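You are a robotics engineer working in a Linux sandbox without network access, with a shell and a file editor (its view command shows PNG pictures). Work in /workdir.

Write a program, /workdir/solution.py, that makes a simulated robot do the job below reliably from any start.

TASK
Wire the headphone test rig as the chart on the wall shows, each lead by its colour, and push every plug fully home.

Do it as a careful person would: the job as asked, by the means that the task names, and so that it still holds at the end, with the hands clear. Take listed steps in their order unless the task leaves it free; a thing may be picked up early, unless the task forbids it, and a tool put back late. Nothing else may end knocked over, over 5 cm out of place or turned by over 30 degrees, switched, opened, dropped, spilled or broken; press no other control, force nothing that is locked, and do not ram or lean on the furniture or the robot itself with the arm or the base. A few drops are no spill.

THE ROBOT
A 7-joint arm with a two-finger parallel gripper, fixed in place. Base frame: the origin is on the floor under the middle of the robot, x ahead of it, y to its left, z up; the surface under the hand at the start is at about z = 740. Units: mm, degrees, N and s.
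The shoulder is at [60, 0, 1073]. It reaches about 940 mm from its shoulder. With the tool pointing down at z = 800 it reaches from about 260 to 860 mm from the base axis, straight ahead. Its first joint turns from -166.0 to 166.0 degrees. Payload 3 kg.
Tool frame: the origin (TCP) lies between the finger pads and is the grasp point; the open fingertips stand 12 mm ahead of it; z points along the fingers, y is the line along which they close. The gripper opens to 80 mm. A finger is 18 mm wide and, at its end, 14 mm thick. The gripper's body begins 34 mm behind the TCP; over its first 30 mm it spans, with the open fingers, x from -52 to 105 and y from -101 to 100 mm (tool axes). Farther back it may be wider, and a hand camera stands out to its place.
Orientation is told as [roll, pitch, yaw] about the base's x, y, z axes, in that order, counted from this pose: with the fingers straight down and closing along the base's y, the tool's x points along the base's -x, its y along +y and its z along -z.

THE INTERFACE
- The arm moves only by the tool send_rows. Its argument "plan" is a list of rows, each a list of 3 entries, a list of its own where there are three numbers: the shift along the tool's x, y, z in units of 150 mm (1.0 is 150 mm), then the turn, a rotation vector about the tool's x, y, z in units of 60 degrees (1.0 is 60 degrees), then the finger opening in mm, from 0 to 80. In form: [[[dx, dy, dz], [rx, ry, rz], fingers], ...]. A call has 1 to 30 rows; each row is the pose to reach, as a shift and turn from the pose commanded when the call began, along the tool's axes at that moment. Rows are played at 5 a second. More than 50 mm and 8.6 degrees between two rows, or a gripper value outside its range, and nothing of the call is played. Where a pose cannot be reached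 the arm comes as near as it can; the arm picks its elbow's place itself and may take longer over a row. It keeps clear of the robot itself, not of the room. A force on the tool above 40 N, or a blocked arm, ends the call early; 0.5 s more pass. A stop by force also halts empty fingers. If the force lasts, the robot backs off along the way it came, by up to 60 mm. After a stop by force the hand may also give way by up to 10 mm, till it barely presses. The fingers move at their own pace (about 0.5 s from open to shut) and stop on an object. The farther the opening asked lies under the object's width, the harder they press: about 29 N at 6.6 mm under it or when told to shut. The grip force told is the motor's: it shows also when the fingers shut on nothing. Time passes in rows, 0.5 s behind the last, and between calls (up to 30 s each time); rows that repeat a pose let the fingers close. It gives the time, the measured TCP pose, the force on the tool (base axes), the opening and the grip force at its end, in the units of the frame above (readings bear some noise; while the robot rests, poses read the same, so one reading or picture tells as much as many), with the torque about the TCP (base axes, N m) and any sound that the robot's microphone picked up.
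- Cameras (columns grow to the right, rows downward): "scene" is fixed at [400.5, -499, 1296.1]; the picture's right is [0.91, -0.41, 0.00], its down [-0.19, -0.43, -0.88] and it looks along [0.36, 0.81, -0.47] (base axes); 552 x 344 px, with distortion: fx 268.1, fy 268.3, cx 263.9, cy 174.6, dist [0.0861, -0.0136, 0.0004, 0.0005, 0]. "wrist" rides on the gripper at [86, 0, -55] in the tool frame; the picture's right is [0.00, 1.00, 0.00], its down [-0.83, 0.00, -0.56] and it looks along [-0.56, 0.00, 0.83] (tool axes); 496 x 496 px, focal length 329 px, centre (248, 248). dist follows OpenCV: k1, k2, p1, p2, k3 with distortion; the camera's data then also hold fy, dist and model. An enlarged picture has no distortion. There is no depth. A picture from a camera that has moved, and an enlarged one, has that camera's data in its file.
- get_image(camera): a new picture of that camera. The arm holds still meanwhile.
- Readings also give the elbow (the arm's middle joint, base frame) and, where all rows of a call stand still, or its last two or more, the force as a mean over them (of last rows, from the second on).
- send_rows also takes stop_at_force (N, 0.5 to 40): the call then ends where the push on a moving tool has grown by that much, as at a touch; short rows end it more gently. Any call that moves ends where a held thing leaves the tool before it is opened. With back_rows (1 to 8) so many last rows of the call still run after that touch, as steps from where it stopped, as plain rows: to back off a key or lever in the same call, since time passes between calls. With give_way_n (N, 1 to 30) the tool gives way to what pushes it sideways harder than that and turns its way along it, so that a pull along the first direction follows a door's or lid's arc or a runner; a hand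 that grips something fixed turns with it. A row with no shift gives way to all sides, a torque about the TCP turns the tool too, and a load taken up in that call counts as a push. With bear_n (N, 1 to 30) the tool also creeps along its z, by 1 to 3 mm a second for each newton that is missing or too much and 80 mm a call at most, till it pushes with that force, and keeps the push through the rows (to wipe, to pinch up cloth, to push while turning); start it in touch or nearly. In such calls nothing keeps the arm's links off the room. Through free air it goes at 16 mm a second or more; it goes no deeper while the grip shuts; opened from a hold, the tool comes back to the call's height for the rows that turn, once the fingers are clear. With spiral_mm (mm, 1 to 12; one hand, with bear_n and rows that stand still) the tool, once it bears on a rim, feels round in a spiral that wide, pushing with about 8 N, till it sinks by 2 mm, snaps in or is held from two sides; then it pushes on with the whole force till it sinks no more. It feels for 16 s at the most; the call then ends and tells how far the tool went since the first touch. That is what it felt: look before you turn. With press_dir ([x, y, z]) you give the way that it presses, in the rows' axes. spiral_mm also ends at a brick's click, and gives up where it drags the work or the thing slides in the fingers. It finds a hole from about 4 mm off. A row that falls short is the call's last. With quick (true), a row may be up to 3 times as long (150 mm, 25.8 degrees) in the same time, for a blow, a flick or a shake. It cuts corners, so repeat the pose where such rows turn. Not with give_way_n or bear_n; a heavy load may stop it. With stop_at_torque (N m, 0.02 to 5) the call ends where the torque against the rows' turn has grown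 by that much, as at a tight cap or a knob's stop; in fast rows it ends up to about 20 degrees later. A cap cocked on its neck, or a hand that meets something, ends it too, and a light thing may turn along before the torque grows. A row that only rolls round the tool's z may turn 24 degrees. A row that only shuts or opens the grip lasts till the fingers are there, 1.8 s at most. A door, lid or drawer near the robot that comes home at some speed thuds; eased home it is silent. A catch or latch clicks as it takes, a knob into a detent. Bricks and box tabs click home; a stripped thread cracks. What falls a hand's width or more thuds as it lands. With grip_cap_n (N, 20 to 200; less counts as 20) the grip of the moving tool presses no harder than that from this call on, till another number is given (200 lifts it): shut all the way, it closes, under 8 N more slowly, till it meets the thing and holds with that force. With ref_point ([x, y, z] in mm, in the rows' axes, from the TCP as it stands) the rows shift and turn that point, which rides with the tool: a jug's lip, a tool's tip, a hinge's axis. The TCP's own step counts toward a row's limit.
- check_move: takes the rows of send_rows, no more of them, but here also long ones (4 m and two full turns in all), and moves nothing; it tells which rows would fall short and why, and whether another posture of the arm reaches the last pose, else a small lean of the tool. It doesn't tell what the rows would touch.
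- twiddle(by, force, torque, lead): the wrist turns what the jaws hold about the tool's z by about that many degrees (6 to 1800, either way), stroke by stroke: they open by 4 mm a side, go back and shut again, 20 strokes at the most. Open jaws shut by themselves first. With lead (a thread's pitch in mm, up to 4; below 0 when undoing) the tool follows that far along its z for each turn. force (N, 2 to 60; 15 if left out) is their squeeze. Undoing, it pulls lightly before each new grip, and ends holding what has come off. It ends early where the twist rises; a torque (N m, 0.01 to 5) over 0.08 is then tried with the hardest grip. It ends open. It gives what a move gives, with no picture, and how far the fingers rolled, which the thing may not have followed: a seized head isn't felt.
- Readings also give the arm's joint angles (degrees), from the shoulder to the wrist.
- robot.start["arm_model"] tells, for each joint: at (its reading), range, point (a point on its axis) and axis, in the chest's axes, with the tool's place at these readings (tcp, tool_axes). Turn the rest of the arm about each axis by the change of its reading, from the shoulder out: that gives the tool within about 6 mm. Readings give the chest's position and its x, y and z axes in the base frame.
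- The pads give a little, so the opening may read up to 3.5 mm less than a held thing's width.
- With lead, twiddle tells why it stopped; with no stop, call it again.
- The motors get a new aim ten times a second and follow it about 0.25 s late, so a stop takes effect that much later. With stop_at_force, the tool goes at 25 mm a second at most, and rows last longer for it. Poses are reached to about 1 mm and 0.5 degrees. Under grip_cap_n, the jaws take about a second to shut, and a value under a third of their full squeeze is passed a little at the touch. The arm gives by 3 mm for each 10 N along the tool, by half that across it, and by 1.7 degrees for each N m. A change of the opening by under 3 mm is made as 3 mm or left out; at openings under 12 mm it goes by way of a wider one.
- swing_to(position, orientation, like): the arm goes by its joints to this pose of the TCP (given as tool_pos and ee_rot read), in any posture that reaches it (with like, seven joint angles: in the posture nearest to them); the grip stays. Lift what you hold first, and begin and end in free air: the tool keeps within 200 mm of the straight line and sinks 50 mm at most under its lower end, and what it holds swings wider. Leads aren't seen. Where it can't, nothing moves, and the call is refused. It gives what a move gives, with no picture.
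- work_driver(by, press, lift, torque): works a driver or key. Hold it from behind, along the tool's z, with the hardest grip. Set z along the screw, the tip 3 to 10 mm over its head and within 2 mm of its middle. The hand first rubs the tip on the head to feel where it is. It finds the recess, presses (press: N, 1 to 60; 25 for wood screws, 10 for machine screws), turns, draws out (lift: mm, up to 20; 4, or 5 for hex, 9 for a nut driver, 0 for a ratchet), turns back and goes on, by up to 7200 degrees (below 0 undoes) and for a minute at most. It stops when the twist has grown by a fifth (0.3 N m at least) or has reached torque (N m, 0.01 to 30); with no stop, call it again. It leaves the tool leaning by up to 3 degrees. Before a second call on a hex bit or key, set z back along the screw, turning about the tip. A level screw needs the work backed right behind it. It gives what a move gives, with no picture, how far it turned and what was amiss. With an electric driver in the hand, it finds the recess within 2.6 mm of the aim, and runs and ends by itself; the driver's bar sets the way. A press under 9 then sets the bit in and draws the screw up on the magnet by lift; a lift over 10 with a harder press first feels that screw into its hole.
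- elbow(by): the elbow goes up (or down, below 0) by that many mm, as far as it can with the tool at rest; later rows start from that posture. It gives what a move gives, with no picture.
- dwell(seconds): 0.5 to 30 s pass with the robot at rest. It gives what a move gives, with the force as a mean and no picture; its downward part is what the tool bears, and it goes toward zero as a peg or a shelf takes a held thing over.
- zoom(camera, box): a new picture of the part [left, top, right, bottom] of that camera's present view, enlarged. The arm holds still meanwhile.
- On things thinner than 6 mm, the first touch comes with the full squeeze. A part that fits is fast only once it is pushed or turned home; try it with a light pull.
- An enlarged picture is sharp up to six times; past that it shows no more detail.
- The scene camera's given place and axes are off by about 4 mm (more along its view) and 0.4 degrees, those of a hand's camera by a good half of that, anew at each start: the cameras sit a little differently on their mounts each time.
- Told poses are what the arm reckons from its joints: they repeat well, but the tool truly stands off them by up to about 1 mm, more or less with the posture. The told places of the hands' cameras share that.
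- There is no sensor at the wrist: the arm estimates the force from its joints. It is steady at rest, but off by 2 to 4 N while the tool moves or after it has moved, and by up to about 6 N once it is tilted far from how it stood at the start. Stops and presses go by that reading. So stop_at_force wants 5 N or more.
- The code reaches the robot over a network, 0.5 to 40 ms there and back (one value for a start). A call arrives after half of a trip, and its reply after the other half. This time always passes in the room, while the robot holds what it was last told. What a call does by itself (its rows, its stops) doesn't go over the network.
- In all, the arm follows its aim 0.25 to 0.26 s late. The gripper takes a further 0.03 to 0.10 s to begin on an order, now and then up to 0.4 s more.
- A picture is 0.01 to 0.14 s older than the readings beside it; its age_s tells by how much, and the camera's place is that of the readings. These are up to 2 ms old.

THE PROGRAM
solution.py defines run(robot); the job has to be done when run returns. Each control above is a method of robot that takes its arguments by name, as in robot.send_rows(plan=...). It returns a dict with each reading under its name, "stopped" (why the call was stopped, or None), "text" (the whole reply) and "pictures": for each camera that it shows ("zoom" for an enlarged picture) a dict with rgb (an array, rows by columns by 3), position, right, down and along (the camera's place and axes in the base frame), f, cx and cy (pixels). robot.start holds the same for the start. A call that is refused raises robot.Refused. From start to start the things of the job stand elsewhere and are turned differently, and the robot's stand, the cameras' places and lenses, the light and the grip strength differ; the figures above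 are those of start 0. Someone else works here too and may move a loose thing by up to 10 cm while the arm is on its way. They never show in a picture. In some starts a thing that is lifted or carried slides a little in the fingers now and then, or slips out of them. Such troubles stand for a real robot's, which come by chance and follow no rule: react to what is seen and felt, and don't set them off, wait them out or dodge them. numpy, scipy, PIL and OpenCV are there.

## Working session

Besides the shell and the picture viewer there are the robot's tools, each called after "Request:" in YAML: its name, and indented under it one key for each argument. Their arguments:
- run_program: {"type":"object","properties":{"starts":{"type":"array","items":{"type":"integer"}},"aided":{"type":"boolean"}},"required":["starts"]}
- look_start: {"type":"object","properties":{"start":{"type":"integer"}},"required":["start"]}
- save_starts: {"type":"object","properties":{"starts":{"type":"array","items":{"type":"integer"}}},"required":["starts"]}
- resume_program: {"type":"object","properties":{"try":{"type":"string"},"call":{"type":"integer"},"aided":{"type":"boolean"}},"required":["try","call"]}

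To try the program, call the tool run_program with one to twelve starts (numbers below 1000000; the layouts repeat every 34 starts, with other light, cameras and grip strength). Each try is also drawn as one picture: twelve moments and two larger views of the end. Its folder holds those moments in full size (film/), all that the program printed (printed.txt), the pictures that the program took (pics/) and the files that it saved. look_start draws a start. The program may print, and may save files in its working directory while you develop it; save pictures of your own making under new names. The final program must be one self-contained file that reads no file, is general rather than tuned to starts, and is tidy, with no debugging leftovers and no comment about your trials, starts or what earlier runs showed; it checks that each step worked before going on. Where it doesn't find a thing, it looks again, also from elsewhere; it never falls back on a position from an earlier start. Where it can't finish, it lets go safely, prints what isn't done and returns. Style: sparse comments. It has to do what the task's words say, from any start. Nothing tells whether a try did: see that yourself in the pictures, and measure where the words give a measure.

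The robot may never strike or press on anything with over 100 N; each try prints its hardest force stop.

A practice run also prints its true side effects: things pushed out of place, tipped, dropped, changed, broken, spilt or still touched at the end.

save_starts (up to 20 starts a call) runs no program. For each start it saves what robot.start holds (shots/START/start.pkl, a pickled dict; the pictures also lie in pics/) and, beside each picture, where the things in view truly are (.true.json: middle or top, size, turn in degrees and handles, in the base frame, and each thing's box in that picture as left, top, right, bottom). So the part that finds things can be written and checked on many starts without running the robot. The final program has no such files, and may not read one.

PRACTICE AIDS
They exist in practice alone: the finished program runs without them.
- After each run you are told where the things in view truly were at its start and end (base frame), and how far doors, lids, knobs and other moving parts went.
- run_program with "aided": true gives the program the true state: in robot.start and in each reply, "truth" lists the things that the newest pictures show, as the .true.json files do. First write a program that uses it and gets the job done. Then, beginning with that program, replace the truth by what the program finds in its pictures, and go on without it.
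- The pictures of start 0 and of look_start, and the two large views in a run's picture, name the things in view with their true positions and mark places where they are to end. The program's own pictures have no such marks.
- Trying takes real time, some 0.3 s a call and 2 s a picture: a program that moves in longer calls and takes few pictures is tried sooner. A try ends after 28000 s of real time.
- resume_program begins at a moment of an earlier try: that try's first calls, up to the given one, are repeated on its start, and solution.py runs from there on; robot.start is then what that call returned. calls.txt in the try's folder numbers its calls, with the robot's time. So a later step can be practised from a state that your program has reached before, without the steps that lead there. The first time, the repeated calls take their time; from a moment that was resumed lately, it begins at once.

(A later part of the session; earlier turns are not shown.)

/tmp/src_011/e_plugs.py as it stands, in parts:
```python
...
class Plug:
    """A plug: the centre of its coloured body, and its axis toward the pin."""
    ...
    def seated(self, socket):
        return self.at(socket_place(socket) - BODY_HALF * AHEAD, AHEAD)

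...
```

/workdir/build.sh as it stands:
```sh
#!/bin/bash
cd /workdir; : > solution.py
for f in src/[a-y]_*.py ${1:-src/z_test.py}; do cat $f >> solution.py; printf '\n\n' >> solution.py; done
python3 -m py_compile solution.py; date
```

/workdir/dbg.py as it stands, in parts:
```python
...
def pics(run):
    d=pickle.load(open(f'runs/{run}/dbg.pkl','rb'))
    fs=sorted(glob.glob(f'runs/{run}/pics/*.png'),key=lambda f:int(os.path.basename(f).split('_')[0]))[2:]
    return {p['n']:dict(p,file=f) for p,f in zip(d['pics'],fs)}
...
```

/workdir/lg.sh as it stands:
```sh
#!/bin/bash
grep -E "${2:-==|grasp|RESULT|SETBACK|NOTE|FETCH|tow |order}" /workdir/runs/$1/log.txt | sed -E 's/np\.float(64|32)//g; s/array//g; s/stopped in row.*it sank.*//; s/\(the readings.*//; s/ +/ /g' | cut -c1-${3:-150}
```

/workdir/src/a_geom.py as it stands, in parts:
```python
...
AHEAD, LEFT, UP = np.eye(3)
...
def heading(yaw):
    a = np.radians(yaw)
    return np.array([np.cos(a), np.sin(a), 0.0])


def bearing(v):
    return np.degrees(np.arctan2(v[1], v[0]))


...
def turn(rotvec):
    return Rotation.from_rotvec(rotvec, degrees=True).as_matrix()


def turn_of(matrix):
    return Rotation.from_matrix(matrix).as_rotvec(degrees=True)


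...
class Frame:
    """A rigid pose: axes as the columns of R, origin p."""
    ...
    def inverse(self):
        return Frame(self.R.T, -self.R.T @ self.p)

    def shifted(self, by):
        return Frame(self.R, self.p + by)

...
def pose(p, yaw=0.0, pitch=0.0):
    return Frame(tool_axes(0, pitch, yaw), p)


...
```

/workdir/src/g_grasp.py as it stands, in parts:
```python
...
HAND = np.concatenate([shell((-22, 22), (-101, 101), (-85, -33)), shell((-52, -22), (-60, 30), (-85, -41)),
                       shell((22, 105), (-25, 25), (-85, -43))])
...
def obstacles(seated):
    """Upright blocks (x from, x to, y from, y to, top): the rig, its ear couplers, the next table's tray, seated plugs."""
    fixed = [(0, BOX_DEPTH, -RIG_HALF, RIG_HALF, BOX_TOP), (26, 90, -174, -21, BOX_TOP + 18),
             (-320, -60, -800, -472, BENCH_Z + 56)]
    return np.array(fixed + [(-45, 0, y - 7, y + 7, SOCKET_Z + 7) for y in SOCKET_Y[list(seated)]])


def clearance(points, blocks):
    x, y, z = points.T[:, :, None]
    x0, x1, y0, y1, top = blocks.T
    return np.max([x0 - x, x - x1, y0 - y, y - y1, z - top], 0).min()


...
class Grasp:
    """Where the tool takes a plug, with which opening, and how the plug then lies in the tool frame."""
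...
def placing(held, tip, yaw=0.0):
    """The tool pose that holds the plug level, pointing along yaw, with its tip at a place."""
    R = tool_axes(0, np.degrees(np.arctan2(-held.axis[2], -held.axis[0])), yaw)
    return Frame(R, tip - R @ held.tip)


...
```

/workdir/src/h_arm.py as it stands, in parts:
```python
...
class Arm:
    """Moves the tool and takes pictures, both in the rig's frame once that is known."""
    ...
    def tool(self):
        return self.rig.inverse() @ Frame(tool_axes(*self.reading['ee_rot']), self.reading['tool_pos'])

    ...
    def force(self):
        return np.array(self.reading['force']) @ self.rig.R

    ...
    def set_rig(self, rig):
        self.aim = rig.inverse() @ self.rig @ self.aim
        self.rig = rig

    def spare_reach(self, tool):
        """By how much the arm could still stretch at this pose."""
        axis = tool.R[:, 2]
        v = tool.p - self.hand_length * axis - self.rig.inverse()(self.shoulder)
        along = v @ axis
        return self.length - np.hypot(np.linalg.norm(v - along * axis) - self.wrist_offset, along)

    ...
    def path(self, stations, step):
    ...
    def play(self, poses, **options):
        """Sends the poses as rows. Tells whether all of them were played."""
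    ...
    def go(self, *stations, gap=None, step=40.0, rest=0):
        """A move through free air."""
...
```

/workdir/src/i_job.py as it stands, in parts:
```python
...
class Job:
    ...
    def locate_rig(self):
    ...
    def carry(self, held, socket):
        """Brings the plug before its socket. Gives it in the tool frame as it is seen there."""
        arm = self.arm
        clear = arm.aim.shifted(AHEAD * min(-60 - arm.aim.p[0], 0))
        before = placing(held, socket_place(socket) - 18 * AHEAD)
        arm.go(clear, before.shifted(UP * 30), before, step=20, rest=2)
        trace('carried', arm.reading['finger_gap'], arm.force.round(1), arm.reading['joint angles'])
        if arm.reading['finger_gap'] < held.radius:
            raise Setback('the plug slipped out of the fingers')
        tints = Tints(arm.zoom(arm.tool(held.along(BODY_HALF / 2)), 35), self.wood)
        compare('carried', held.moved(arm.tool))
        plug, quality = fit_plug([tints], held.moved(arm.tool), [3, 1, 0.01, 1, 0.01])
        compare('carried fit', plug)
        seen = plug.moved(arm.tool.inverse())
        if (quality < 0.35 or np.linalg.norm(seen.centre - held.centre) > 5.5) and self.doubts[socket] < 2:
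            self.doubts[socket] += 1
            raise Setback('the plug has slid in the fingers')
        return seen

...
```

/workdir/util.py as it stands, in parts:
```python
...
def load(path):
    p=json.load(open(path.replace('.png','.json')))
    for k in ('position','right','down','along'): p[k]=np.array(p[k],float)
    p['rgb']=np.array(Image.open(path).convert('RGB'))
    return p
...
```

```bash
cd /workdir; for s in 2 4 7; do echo "--- $s"; ./lg.sh 012_start$s "SETBACK|NOTE|FETCH|towed|hidden \['" 110;  ./lg.sh 012_start$s "RESULT" 110 | awk '{printf "%s%s:%s/%s ", substr($4,1,1),$5,$6,$7} END {print ""}'; done; echo; ./lg.sh 012_start23 "==|SETBACK|NOTE|FETCH|towed|tow |order|hidden \['" 170 | tail -42
```

```text
--- 2
 215.2 #145 FETCH red [-213. 362.] [-302. 368.] 49 54
 230.1 #152 towed 3.2 [-0. -1. 6.]
 313.7 #201 NOTE ['heard: snap'] None
 322.1 #208 FETCH orange [-265. -40.] [-309. -215.] -30 11
 340.0 #215 towed 2.9 [-1. -0. 6.]
 408.7 #261 FETCH yellow [-279. 98.] [-348. 176.] 38 24
 422.7 #268 towed 2.9 [-0. -0. 6.]
w0:1.2/0.93 w2:1.3/1.0 b4:0.7/0.79 b6:0.8/0.8 g8:0.9/1.0 g10:0.7/1.0 r3:1.4/1.0 r1:6.5/1.0 r1:1.8/1.0 o11:0.7/1.0 o9:0.9/1.0 y5:0.9/0.89 y7:1.3/1.0 w0:1.0/0.99 r1:1.6/1.0 w2:0.9/1.0 r3:1.1/1.0 b4:0.6/0.79 y5:0.6/0.88 b6:0.8/0.79 y7:1.1/1.0 g8:0.6/1.0 o9:0.4/1.0 g10:0.6/1.0 o11:0.5/1.0 
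--- 4
 276.0 #185 FETCH yellow [-206. -17.] [-316. -178.] -8 0
 295.1 #192 towed 2.9 [-0. 0. 6.]
 343.5 #225 NOTE slide back False
 367.9 #238 FETCH red [-312. 222.] [-348. 175.] 1 11
 380.4 #245 towed 2.9 [0. 0. 6.]
w0:0.9/0.99 w2:0.1/0.94 o11:-0.8/1.0 o9:-0.5/1.0 b4:-0.2/0.79 b6:-0.2/0.73 g8:-0.4/1.0 g10:-0.3/1.0 y5:-0.1/0.99 y7:0.4/1.0 r3:0.7/1.0 r1:0.9/1.0 w0:0.8/0.98 r1:0.6/1.0 w2:0.2/1.0 r3:0.8/1.0 b4:0.2/0.79 y5:0.1/0.98 b6:-0.3/0.71 y7:0.0/1.0 g8:-0.4/1.0 o9:-0.1/1.0 g10:-0.8/1.0 o11:-0.1/1.0 
--- 7
 46.2 #28 NOTE ['heard: snap'] None
 92.5 #52 NOTE slide back True
 243.0 #151 FETCH red [-225. 167.] [-310. 44.] -46 -22
 260.6 #158 towed 2.8 [-0. -0. 6.]
 328.4 #204 FETCH blue [-246. 11.] [-315. 161.] 49 17
 346.1 #211 towed 3.0 [ 0. -0. 6.]
 393.8 #244 NOTE slide back False
 418.2 #257 FETCH orange [-203. -191.] [-314. -352.] -38 -3
 436.9 #264 towed 3.1 [ 0. -0. 5.]
w0:2.2/0.98 w0:0.9/0.97 w2:0.9/1.0 g8:0.6/1.0 g10:1.3/1.0 y7:0.7/1.0 y5:0.8/1.0 r1:0.8/1.0 r3:1.4/1.0 b6:0.5/0.66 b4:1.0/0.8 o9:0.6/1.0 o11:0.8/1.0 w0:1.1/0.97 r1:0.8/1.0 w2:0.7/1.0 r3:1.2/1.0 b4:0.9/0.79 y5:1.0/1.0 b6:0.3/0.69 y7:0.7/1.0 g8:0.8/1.0 o9:0.7/1.0 g10:1.1/1.0 o11:0.6/1.0 

 397.0 #255 order [('orange', 0)] 1.1 under []
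 397.0 #255 tow ([(([-219., -222.]), 39), (([-189., -264.]), 35)], 128, (0.8), (2.6))
 397.0 #255 FETCH orange [-257. -225.] [-312. -349.] -33 -5
 412.2 #262 towed 3.1 [0. 0. 6.]
 416.3 #266 order [('orange', 0)] 1.1 under []
 416.3 #266 tow ([(([-238., -224.]), 29), (([-195., -291.]), 21)], 132, (0.6), (2.6))
 416.3 #266 FETCH orange [-314. -358.] [-341. -346.] 24 13
 427.5 #273 towed 3.1 [-0. -0. 6.]
 431.8 #277 order [('orange', 0)] 1.1 under []
 431.8 #277 == orange 9 [(([-246., -224.]), 38), (([-202., -279.]), -96)] [] 0.8
 460.8 #297 order [('orange', 0)] 1.1 under []
 460.8 #297 tow ([(([-152., -270.]), -75)], 16, (0.6), (1.1))
 460.8 #297 FETCH orange [-157. -261.] [-161. -231.] -71 -76
 472.8 #304 towed 3.1 [ 0. -1. 7.]
 478.2 #308 order [('orange', 0)] 2.1 under []
 478.2 #308 tow ([(([-152., -257.]), -93)], 120, (3.0), (5.9))
 478.2 #308 FETCH orange [-184. -132.] [-143. -114.] 82 65
 490.7 #315 towed 2.9 [0. 0. 6.]
 495.8 #319 order [('orange', 0)] 3.1 under []
 495.8 #319 == orange 11 [(([-160., -249.]), -82)] [] 0.7
 495.8 #319 SETBACK orange the hand has no room at the plug
 499.1 #323 order [('orange', 0)] 4.1 under []
 499.1 #323 tow ([(([-160., -240.]), -94)], 116, (2.1), (5.2))
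 499.1 #323 FETCH orange [-172. -110.] [-143. -102.] 72 60
 510.6 #330 towed 2.9 [ 0. -0. 6.]
 515.4 #334 order [('orange', 0)] 5.1 under []
 515.4 #334 == orange 11 [(([-171., -237.]), -89)] [] 0.8
 515.4 #334 SETBACK orange the hand has no room at the plug
 518.7 #338 order [('orange', 0)] 6.1 under []
 518.7 #338 tow ([(([-169., -229.]), -100)], 120, (3.1), (6.2))
 518.7 #338 FETCH orange [-165. -95.] [-135. -91.] 62 50
 529.9 #345 towed 2.9 [0. 0. 6.]
 534.5 #349 order [('orange', 0)] 7.1 under []
 534.5 #349 == orange 11 [(([-178., -226.]), -94)] [] 0.9
 534.5 #349 SETBACK orange the hand has no room at the plug
 537.7 #353 order [('orange', 0)] 8.1 under []
 537.7 #353 tow ([(([-177., -223.]), -105)], 124, (3.3), (6.5))
 537.7 #353 FETCH orange [-155. -82.] [-125. -86.] 53 42
 548.7 #360 towed 3.1 [-0. 0. 6.]
 553.1 #364 order [('orange', 0)] 9.1 under []
 553.1 #364 == orange 11 [(([-175., -218.]), -99)] [] 3.1
 553.1 #364 SETBACK orange the hand has no room at the plug
```

```bash
cd /workdir && python3 dbg.py 012_start23 scans 0:20; ./lg.sh 012_start23 "==|SETBACK|NOTE|FETCH|order|hidden \['" 170 | head -32 | grep -v "order \[('[a-z]*', .)\]";  ./lg.sh 012_start2 "." 200 | grep -B13 -A9 "RESULT red 1 6.5" | grep -v found; ./lg.sh 012_start7 "." 200 | grep -B12 "RESULT white 0 2.2" | grep -v found
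```

```text
 23.1 #15 order [('white', 1), ('blue', 1), ('yellow', 1), ('red', 1), ('green', 1), ('orange', 0)] 3.3 under [('orange', 'green')]
 23.1 #15 == white 0 [(([-72., 236.]), 7), (([-65., 184.]), -33)] [0, -1] 4.3
 51.7 #35 == white 2 [(([-59., 183.]), -25)] [0] 2.6
 85.5 #59 order [('blue', 1), ('yellow', 1), ('red', 0), ('green', 1), ('orange', 0)] 3.6 under [('orange', 'green')]
 85.5 #59 == blue 4 [(([-73., -56.]), -5), (([ -76., -108.]), -56)] [0, -1] 3.7
 116.3 #79 == blue 6 [(([-73., -99.]), -51)] [0] 1.9
 152.2 #103 order [('green', 1), ('yellow', 0), ('red', 0), ('orange', 0)] 3.4 under [('orange', 'green')]
 152.2 #103 == green 8 [(([-204., -188.]), -10), (([-205., -232.]), -98)] [0, -1] 3.7
 160.0 #109 NOTE [] stopped in row 2: the force on the tool changed by as much as was asked; the commanded pose now lies on the row's line, as far along as the tool got
 174.6 #116 NOTE ['heard: snap'] None
 183.0 #123 == green 10 [(([-192., -252.]), -87)] [0] 2.5
 219.2 #147 order [('yellow', 0), ('red', 0), ('orange', 0)] 3.1 under []
 219.2 #147 FETCH yellow [-231. -7.] [-310. -152.] -7 14
 246.2 #160 order [('yellow', 1), ('red', 0), ('orange', 0)] 2.0 under []
 246.2 #160 == yellow 5 [(([-249., -21.]), 46), (([-195., -67.]), -93)] [0, -1] 1.2
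 277.8 #180 == yellow 7 [(([-156., -79.]), -69)] [0] 2.1
 286.7 #187 NOTE slide back False
 314.0 #202 order [('red', 0), ('orange', 0)] 2.1 under []
 314.0 #202 FETCH red [-272. 337.] [-313. 356.] 49 44
 334.8 #215 order [('red', 1), ('orange', 0)] 1.1 under []
 334.8 #215 == red 3 [(([-181., 297.]), -4), (([-133., 296.]), 70)] [-1, 0] 1.3
 365.7 #235 == red 1 [(([-153., 306.]), 83)] [0] 0.4
 397.0 #255 FETCH orange [-257. -225.] [-312. -349.] -33 -5
 416.3 #266 FETCH orange [-314. -358.] [-341. -346.] 24 13
 271.7 #182 stereo [-139.9 302.1 746. ] yaw 77 tilt 0.5 | err [-2.3 0.6 -0. ] yaw 0.0 | true z 746.0 tilt -0
 271.7 #182 fit red [-0.2 0. 0. -0.1 0. -0.2] [1.]
 271.7 #182 grasp 1.4 ([4, -24, -8, 0, 5], (10.7), 146)
 274.9 #184 down [ 0.5 -0.1 0.4] [-0. 0.1 0.1]
 276.0 #185 gripped 10.6 [0.1 0.4 0.2] [ 0.4 -0.5 0.5]
 282.4 #187 carried 10.6 [-0.4 -1.1 0.8] [58.3, 38.9, 1.0, 108.7, -5.8, 24.9, 19.0]
 282.4 #188 carried [-45.6 231.2 785.2] yaw 0 tilt -0.0 | err [-3.4 0.5 -0.7] yaw 1.2 | true z 785.9 tilt 3
 282.4 #188 fit red [ 0.4 0.1 0. -1. 0. -0.1] [0.68]
 282.4 #188 carried fit [-45.2 231.2 785.2] yaw -1 tilt 0.0 | err [-3. 0.6 -0.7] yaw 0.2 | true z 785.9 tilt 3
 287.3 #190 spiral [-6.9 -0.1 -2.4] [-0.6 -0.2 -0.2] 
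 288.8 #191 push [ -6.6 231. 782.2] [-20.8 -2.4 5.1] 
 293.1 #196 fit red [-3.5 -0.2 0. -0. 0. -0.2] [1.]
 293.1 #196 seated [-20.5 230.8 785. ] yaw -0 tilt 0.0 | err [-2.3 0.2 1. ] yaw -0.0 | true z 784.0 tilt 1
 293.1 #196 RESULT red 1 6.5 1.0 1.0 1.0 3 
 293.1 #196 rough 0.4 ([4, 0, -8, 0, 5], (6.2), 145)
 295.7 #198 down [0.1 0.3 0.3] [-0.1 -0.4 0.6]
 296.8 #199 gripped 10.6 [-0.6 0.1 0.3] [-1.3 -0.6 1.1]
 313.7 #201 NOTE ['heard: snap'] None
 315.2 #201 push [ -1.1 230.9 784.4] [-15.8 -0.1 1.8] heard: snap
 319.7 #206 fit red [-1.8 0.1 0. 0.2 0. -0.2] [1.]
 319.7 #206 seated [-15.8 231.1 785. ] yaw 0 tilt 0.0 | err [-1.8 0.4 1.1] yaw 0.2 | true z 783.9 tilt 2
 319.7 #206 RESULT red 1 1.8 1.0 1.0 1.0 0 heard: snap
 29.8 #19 grasp 3.9 ([4, 12, -8, 0, 5], (10.7), 173)
 33.1 #21 down [-0.2 -0.8 0.2] [-0.8 1.5 3.2]
 34.2 #22 gripped 10.7 [-0.1 -0.8 0.8] [-1. 0.9 7.1]
 41.1 #24 carried 10.7 [-0.1 1.9 2. ] [5.8, 35.4, 4.1, 115.8, -11.1, 20.9, 18.9]
 41.1 #25 carried [-45.7 272.8 785.3] yaw 0 tilt 0.3 | err [-1. 1.3 -0.7] yaw 0.2 | true z 786.1 tilt -2
 41.1 #25 fit white [ 1.4 0. -0. 0.1 -0. -0.3] [0.7]
 41.1 #25 carried fit [-44.3 272.8 785.3] yaw 0 tilt 0.3 | err [ 0.4 1.3 -0.7] yaw 0.2 | true z 786.1 tilt -2
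 46.2 #27 spiral [-3.2 -0.1 -0.3] [-1.4 0.8 0.5] 
 46.2 #28 NOTE ['heard: snap'] None
 47.8 #28 push [ 1. 273. 783.8] [-11.2 0.4 3.1] heard: snap
 53.0 #33 fit white [ 0.8 -0.3 -0. 0.4 -0. -0.1] [0.98]
 53.0 #33 seated [-16.2 272.7 785. ] yaw 0 tilt -0.0 | err [-1.5 1.3 -0. ] yaw 0.5 | true z 785.0 tilt -1
 53.0 #33 RESULT white 0 2.2 0.98 0.58 1.0 3 heard: snap
```

View /workdir/view/m.png

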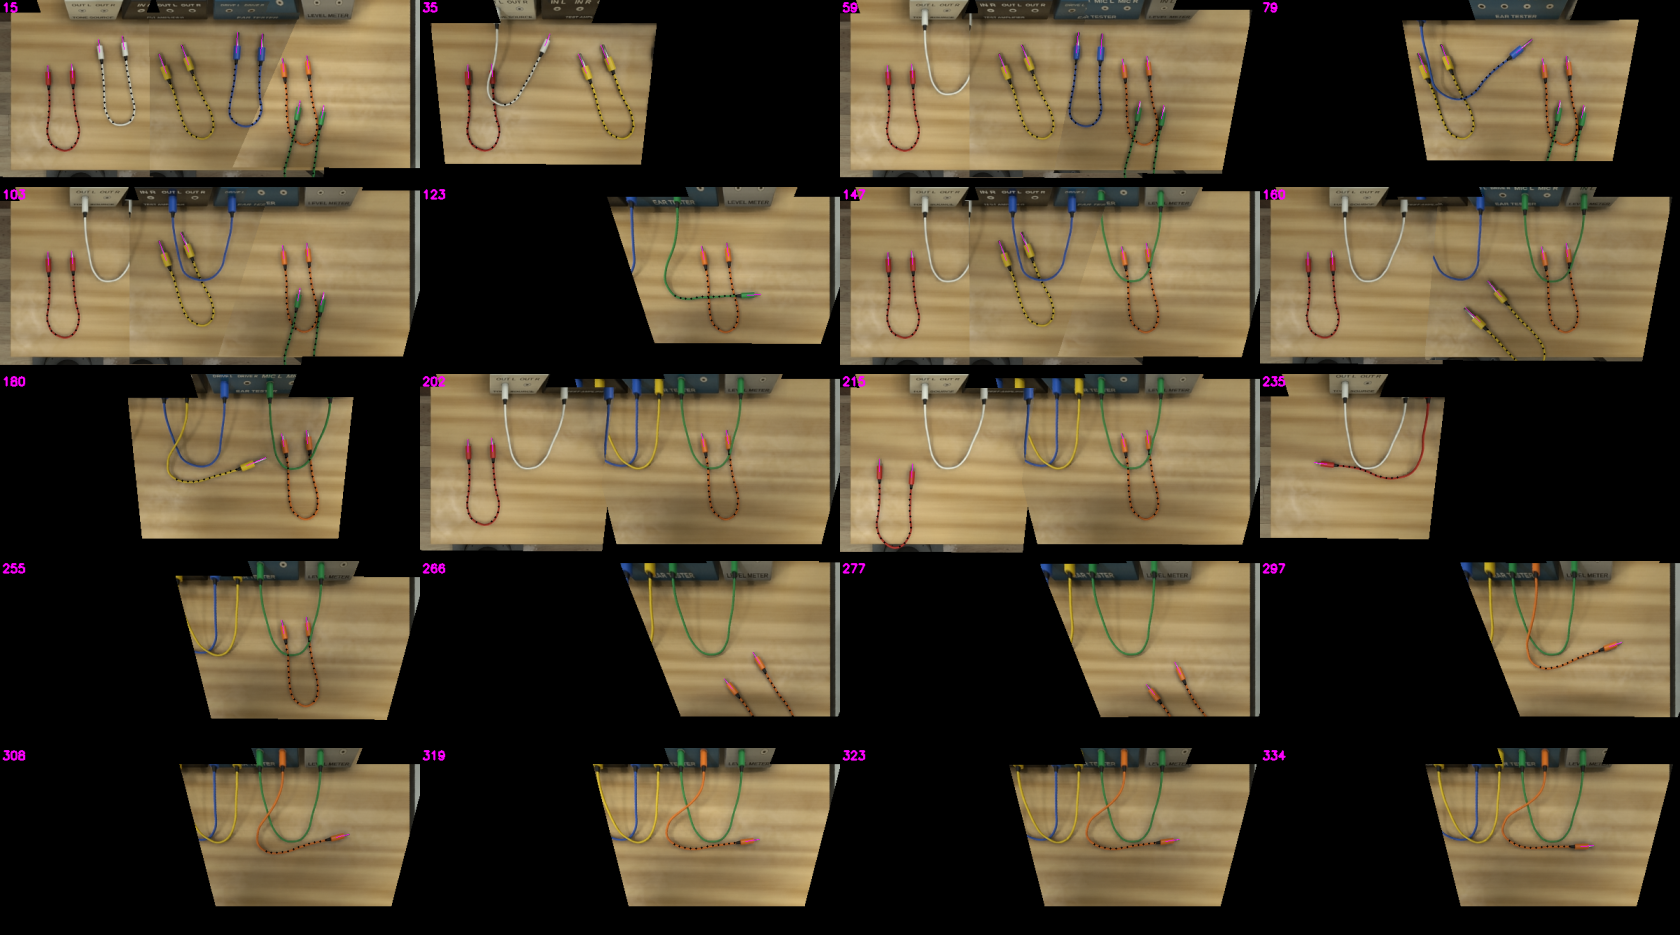

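```bash
cd /workdir && ls shots | tr '\n' ' '; cat util.py | head -30; cat > t_reach.py <<'E'
from dbg import *
import types
R=pickle.load(open('rigs.pkl','rb'))
print(type(R), list(R.items())[:1] if isinstance(R,dict) else R[:1])
st=pickle.load(open('shots/23/start.pkl','rb'))
arm=Arm(types.SimpleNamespace(start=st))
P=pics('012_start23'); arm.set_rig(Frame(*P[297]['rig']))
print(arm.length,arm.wrist_offset,arm.hand_length,arm.rig.inverse()(arm.shoulder), st['arm_model']['range'])
plug=Plug('orange',False,(-150,-270,746),heading(-75))
for back in (4,11):
  for pitch in (-8,-14,-20,-26):
    g=Grasp(plug,back,0,pitch,0,5); out=[]
    for roll in (0,5,10,15,20):
        t=placing(g.held,plug.seated(11).tip); c=plug.seated(11).centre; Q=turn(-AHEAD*roll); t=Frame(Q,c-Q@c)@t
        out.append((round(arm.spare_reach(t)),round(clearance(t(HAND),obstacles(range(11))))))
    print(back,pitch,round(g.depth,1),out)
J=np.array(pickle.load(open('runs/012_start23/dbg.pkl','rb'))['joints']); print(J.min(0),J.max(0))
E
python3 t_reach.py; ./lg.sh 012_start23 "grasp|carried [0-9]" 120 | sed -n 9,12p
```

```text
0 1 10 11 12 13 14 15 16 17 18 19 2 20 21 22 23 3 4 5 6 7 8 9 import numpy as np, cv2, json, pickle
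from PIL import Image
def load(path):
    p=json.load(open(path.replace('.png','.json')))
    for k in ('position','right','down','along'): p[k]=np.array(p[k],float)
    p['rgb']=np.array(Image.open(path).convert('RGB'))
    return p
def ray(p,u,v):
    x=(u-p['cx'])/p['f'];y=(v-p['cy'])/p.get('fy',p['f'])
    return p['along']+x*p['right']+y*p['down']
def onz(p,u,v,z):
    r=ray(p,u,v);return p['position']+r*(z-p['position'][2])/r[2]
def montage(ims,cols,path,size=None):
    if size: ims=[cv2.resize(i,size,interpolation=cv2.INTER_AREA if i.shape[1]>size[0] else cv2.INTER_CUBIC) for i in ims]
    h=max(i.shape[0] for i in ims);w=max(i.shape[1] for i in ims)
    rows=-(-len(ims)//cols)
    o=np.zeros((rows*h,cols*w,3),np.uint8)
    for k,i in enumerate(ims):
        if i.ndim==2: i=np.dstack([i]*3)
        o[k//cols*h:k//cols*h+i.shape[0],k%cols*w:k%cols*w+i.shape[1]]=i
    Image.fromarray(o).save(path)
def tri(obs):
    A=np.zeros((3,3));b=np.zeros(3)
    for p,u,v in obs:
        d=ray(p,u,v);d/=np.linalg.norm(d);M=np.eye(3)-np.outer(d,d);A+=M;b+=M@p['position']
    return np.linalg.solve(A,b)
def proj(p,X):
    d=np.asarray(X,float)-p['position'];z=d@p['along']
    return np.stack([p['cx']+p['f']*(d@p['right'])/z,p['cy']+p['f']*(d@p['down'])/z],-1)
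def ortho(p,o,eu,ev,w,h,s):
<class 'dict'> [(0, (array([[ 0.70710678, -0.70710678,  0.        ],
       [ 0.70710678,  0.70710678,  0.        ],
       [ 0.        ,  0.        ,  1.        ]]), array([552., 396.,   0.])))]
719.2314687985545 88.08188398049285 207.02931 [-682.21389553  269.13831432 1072.9       ] [[-164.0, 164.0], [-99.0, 99.0], [-164.0, 164.0], [6.0, 174.0], [-164.0, 164.0], [-33.0, 179.0], [-209.0, 119.0]]
4 -8 8.2 [(-32, 11), (-22, 2), (-12, 2), (-3, 2), (5, -4)]
4 -14 9.1 [(-18, 13), (-8, 7), (2, 7), (10, 3), (17, -4)]
4 -20 10.0 [(-5, 15), (5, 12), (13, 8), (21, 1), (27, -3)]
4 -26 10.8 [(7, 17), (16, 14), (23, 9), (30, 3), (36, -3)]
11 -8 8.2 [(-27, 11), (-16, 9), (-7, 9), (2, 5), (10, -4)]
11 -14 9.1 [(-12, 14), (-2, 14), (7, 12), (15, 3), (22, -4)]
11 -20 10.0 [(1, 19), (10, 17), (19, 11), (26, 4), (33, -2)]
11 -26 10.8 [(12, 23), (21, 18), (29, 11), (35, 3), (41, -3)]
[ -13.9   -0.7  -28.    27.8  -16.8   -0.8 -118. ] [ 51.9  76.8  29.4 159.8  24.3  98.   43.1]
 158.2 #107 grasp 2.9 ([4, 0, -8, 0, 5], (5.0), 58)
 169.6 #112 carried 10.5 [0.6 0.1 0.4] [10.3, 51.9, 3.1, 83.2, 3.0, 38.1, -34.8]
 188.1 #127 grasp 1.0 ([4, 0, -20, 0, 5], (14.9), 23)
 199.4 #132 carried 10.9 [ 0.9 -2.3 -0.6] [-7.4, 63.0, 17.8, 68.6, -2.8, 35.1, -44.0]
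```

```bash
cd /workdir && cat > t_reach2.py <<'E'
from dbg import *
import types
R=pickle.load(open('rigs.pkl','rb'))
for s in range(24):
    st=pickle.load(open(f'shots/{s}/start.pkl','rb'))
    arm=Arm(types.SimpleNamespace(start=st)); arm.set_rig(Frame(*R[s]))
    plug=Plug('orange',False,(-150,-270,746),heading(-75)); g=Grasp(plug,4,0,-8,0,5)
    print(s,arm.rig.inverse()(arm.shoulder).round(),round(bearing(arm.rig.R[:,0])),[round(arm.spare_reach(placing(g.held,plug.seated(k).tip))) for k in (0,11)],end=' | ' if s%3<2 else '\n')
E
python3 t_reach2.py
cat > /tmp/tail_reach.py <<'E'
def trace(*a): pass
def run(robot):
    job = Job(robot); job.locate_rig(); arm = job.arm
    base = pose([-60, -273, 800], pitch=-14)
    arm.go(base.shifted(UP*60), base, rest=2)
    for d in range(0, 70, 5):
        t = base.shifted(-LEFT*d); row = arm.aim.inverse() @ t
        r = robot.check_move(plan=[[(row.p/150).tolist(), [0,0,0], 80.0]])
        ok = arm.play(arm.path([t], 5)+[t]*2)
        print(round(arm.spare_reach(t),1), r['text'][:70].replace('\n',' '), (arm.tool.p-t.p).round(1), turn_of(arm.tool.R@t.R.T).round(1), arm.reading['joint angles'][3], arm.force.round(1), (arm.reading['stopped'] or '')[:50])
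E
./build.sh /tmp/tail_reach.py
```

```text
0 [-628.   68. 1073.] 45 [184, 128] | 1 [-637.  119. 1073.] 45 [191, 94] | 2 [-679.   68. 1073.] 45 [137, 84]
3 [-628.   68. 1073.] 45 [184, 128] | 4 [-683.  216. 1073.] 45 [162, 0] | 5 [-675.   64. 1073.] 45 [139, 90]
6 [-607.  123. 1073.] 45 [221, 116] | 7 [-660.  156. 1073.] 0 [177, 54] | 8 [-679.  119. 1073.] 45 [150, 59]
9 [-581.  174. 1073.] 45 [256, 105] | 10 [-650.  255. 1073.] 48 [197, 2] | 11 [-730.  161. 1073.] 45 [109, -7]
12 [-734.   64. 1073.] 45 [84, 37] | 13 [-636.  127. 1073.] 45 [193, 89] | 14 [-577.   68. 1073.] 45 [232, 171]
15 [-632.  276. 1073.] 45 [215, 1] | 16 [-628.   68. 1073.] 45 [185, 128] | 17 [-573.  225. 1073.] 45 [271, 78]
18 [-632.  165. 1073.] 45 [205, 71] | 19 [-670.   68. 1073.] 45 [145, 91] | 20 [-632.  174. 1073.] 45 [206, 66]
21 [-734.  115. 1073.] 45 [96, 14] | 22 [-725.  114. 1073.] 45 [105, 21] | 23 [-651.  310. 1073.] 48 [195, -37]
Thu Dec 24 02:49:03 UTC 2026
```

Request:
run_program:
  starts: [23]
  aided: true

```text
start 23: the program ran to its end; ended at 30 s after 36 calls; force stops 0; side effects: none; picture: runs/013_start23/film.png
truly, at the start (base frame, mm): white lead middle [478.0, 316.0, 743.0]; red lead middle [353.0, 359.0, 743.0]; blue lead middle [667.0, 118.0, 743.0]; blue plug middle [729.0, 208.0, 747.0], turned -49.0 degrees; blue plug middle [763.0, 169.0, 747.0], turned -49.0 degrees; yellow lead middle [571.0, 179.0, 743.0]; yellow plug middle [589.0, 286.0, 747.0], turned -24.0 degrees; yellow plug middle [637.0, 265.0, 747.0], turned -24.0 degrees; green lead middle [657.0, -60.0, 743.0]; green plug middle [724.0, 16.0, 746.0], turned -55.0 degrees; green plug middle [753.0, -27.0, 746.0], turned -56.0 degrees; orange lead middle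 [726.0, 9.0, 743.0]; orange plug middle [767.0, 102.0, 746.0], turned -39.0 degrees; orange plug middle [807.0, 69.0, 746.0], turned -39.0 degrees
truly, at the end (base frame, mm): white lead middle [478.0, 316.0, 743.0]; red lead middle [353.0, 359.0, 743.0]; blue lead middle [667.0, 118.0, 743.0]; yellow lead middle [571.0, 179.0, 743.0]; green lead middle [657.0, -60.0, 743.0]; orange lead middle [726.0, 9.0, 743.0]; orange plug middle [807.0, 69.0, 746.0], turned -39.0 degrees; cream basket middle [1034.0, -281.0, 770.0], turned -45.0 degrees; blue t-shirt middle [1029.0, -295.0, 773.0], its own corners (two of the hem, then the upper outer ends) [[1140.0, -236.0, 746.0], [990.0, -246.0, 746.0], [995.0, -278.0, 745.0], [1113.0, -317.0, 745.0]], the middle of its top edge [967.0, -323.0, 749.0], 20% lying open
12.3 every row is in reach [-0.2  0.   0.3] [0.1 0.  0.1] 48.1 [ 0.4 -1.3 -0.9] 
8.9 every row is in reach [-0.9 -0.2  0.2] [0.1 0.  0.1] 45.2 [ 0.3 -2.8  0.2] 
5.5 every row is in reach [-0.1 -0.  -0.2] [0.1 0.  0.2] 40.8 [-0.8  0.1 -0.6] 
2.1 every row is in reach [-0.3  0.4 -0. ] [0.1 0.  0.1] 35.9 [ 0.4 -1.9 -0.3] 
-1.4 every row is in reach [-1.   0.7  0.3] [ 0.  -0.1  0. ] 26.6 [ 0.1 -0.2  0.6] 
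-4.8 would fall short: row 1 (row 1: the arm is stretched; short by 6.0 mm  [-1.   5.7  0.3] [ 0.  -0.1  0. ] 26.6 [-0.1 -0.1  0.6] 
-8.3 would fall short: row 1 (row 1: the arm is stretched; short by 4.0 mm  [-2.7  8.9  0.9] [ 0.  -0.1  0.1] 27.5 [-0.1 -0.9 -0.6] 
-11.8 would fall short: row 1 (row 1: the arm is stretched; short by 4.0 mm  [-3.7 13.1  0.1] [ 0.  -0.1  0.1] 25.8 [ 0.1 -1.3 -0.9] 
-15.3 every row is in reach [-5.1 16.2  0.6] [ 0.  -0.1  0. ] 25.1 [ 0.9 -1.3 -0.7] 
-18.9 would fall short: row 1 (row 1: the arm is stretched; short by 4.0 mm  [-6.8 20.   0.9] [ 0.  -0.1  0. ] 28.3 [-0.6 -1.5 -0.3] 
-22.4 would fall short: row 1 (row 1: the arm is stretched; short by 4.0 mm  [-7.2 23.8  1. ] [-0.4  0.1  0.1] 24.8 [ 0.6 -1.1 -0.1] 
-26.0 would fall short: row 1 (row 1: the arm is stretched; short by 4.0 mm  [-8.7 26.9  1.5] [-0.4  0.1  0.1] 29.2 [ 1.3 -1.6  1. ] 
-29.5 would fall short: row 1 (row 1: the arm is stretched; short by 4.0 mm  [-10.1  30.5   1.4] [-0.4  0.1  0.1] 25.3 [-0.6 -0.9 -0.3] 
-33.1 would fall short: row 1 (row 1: the arm is stretched; short by 4.0 mm  [-10.9  34.4   1.9] [-0.5 -0.   0.1] 27.2 [-0.5 -1.8  0.9]
```

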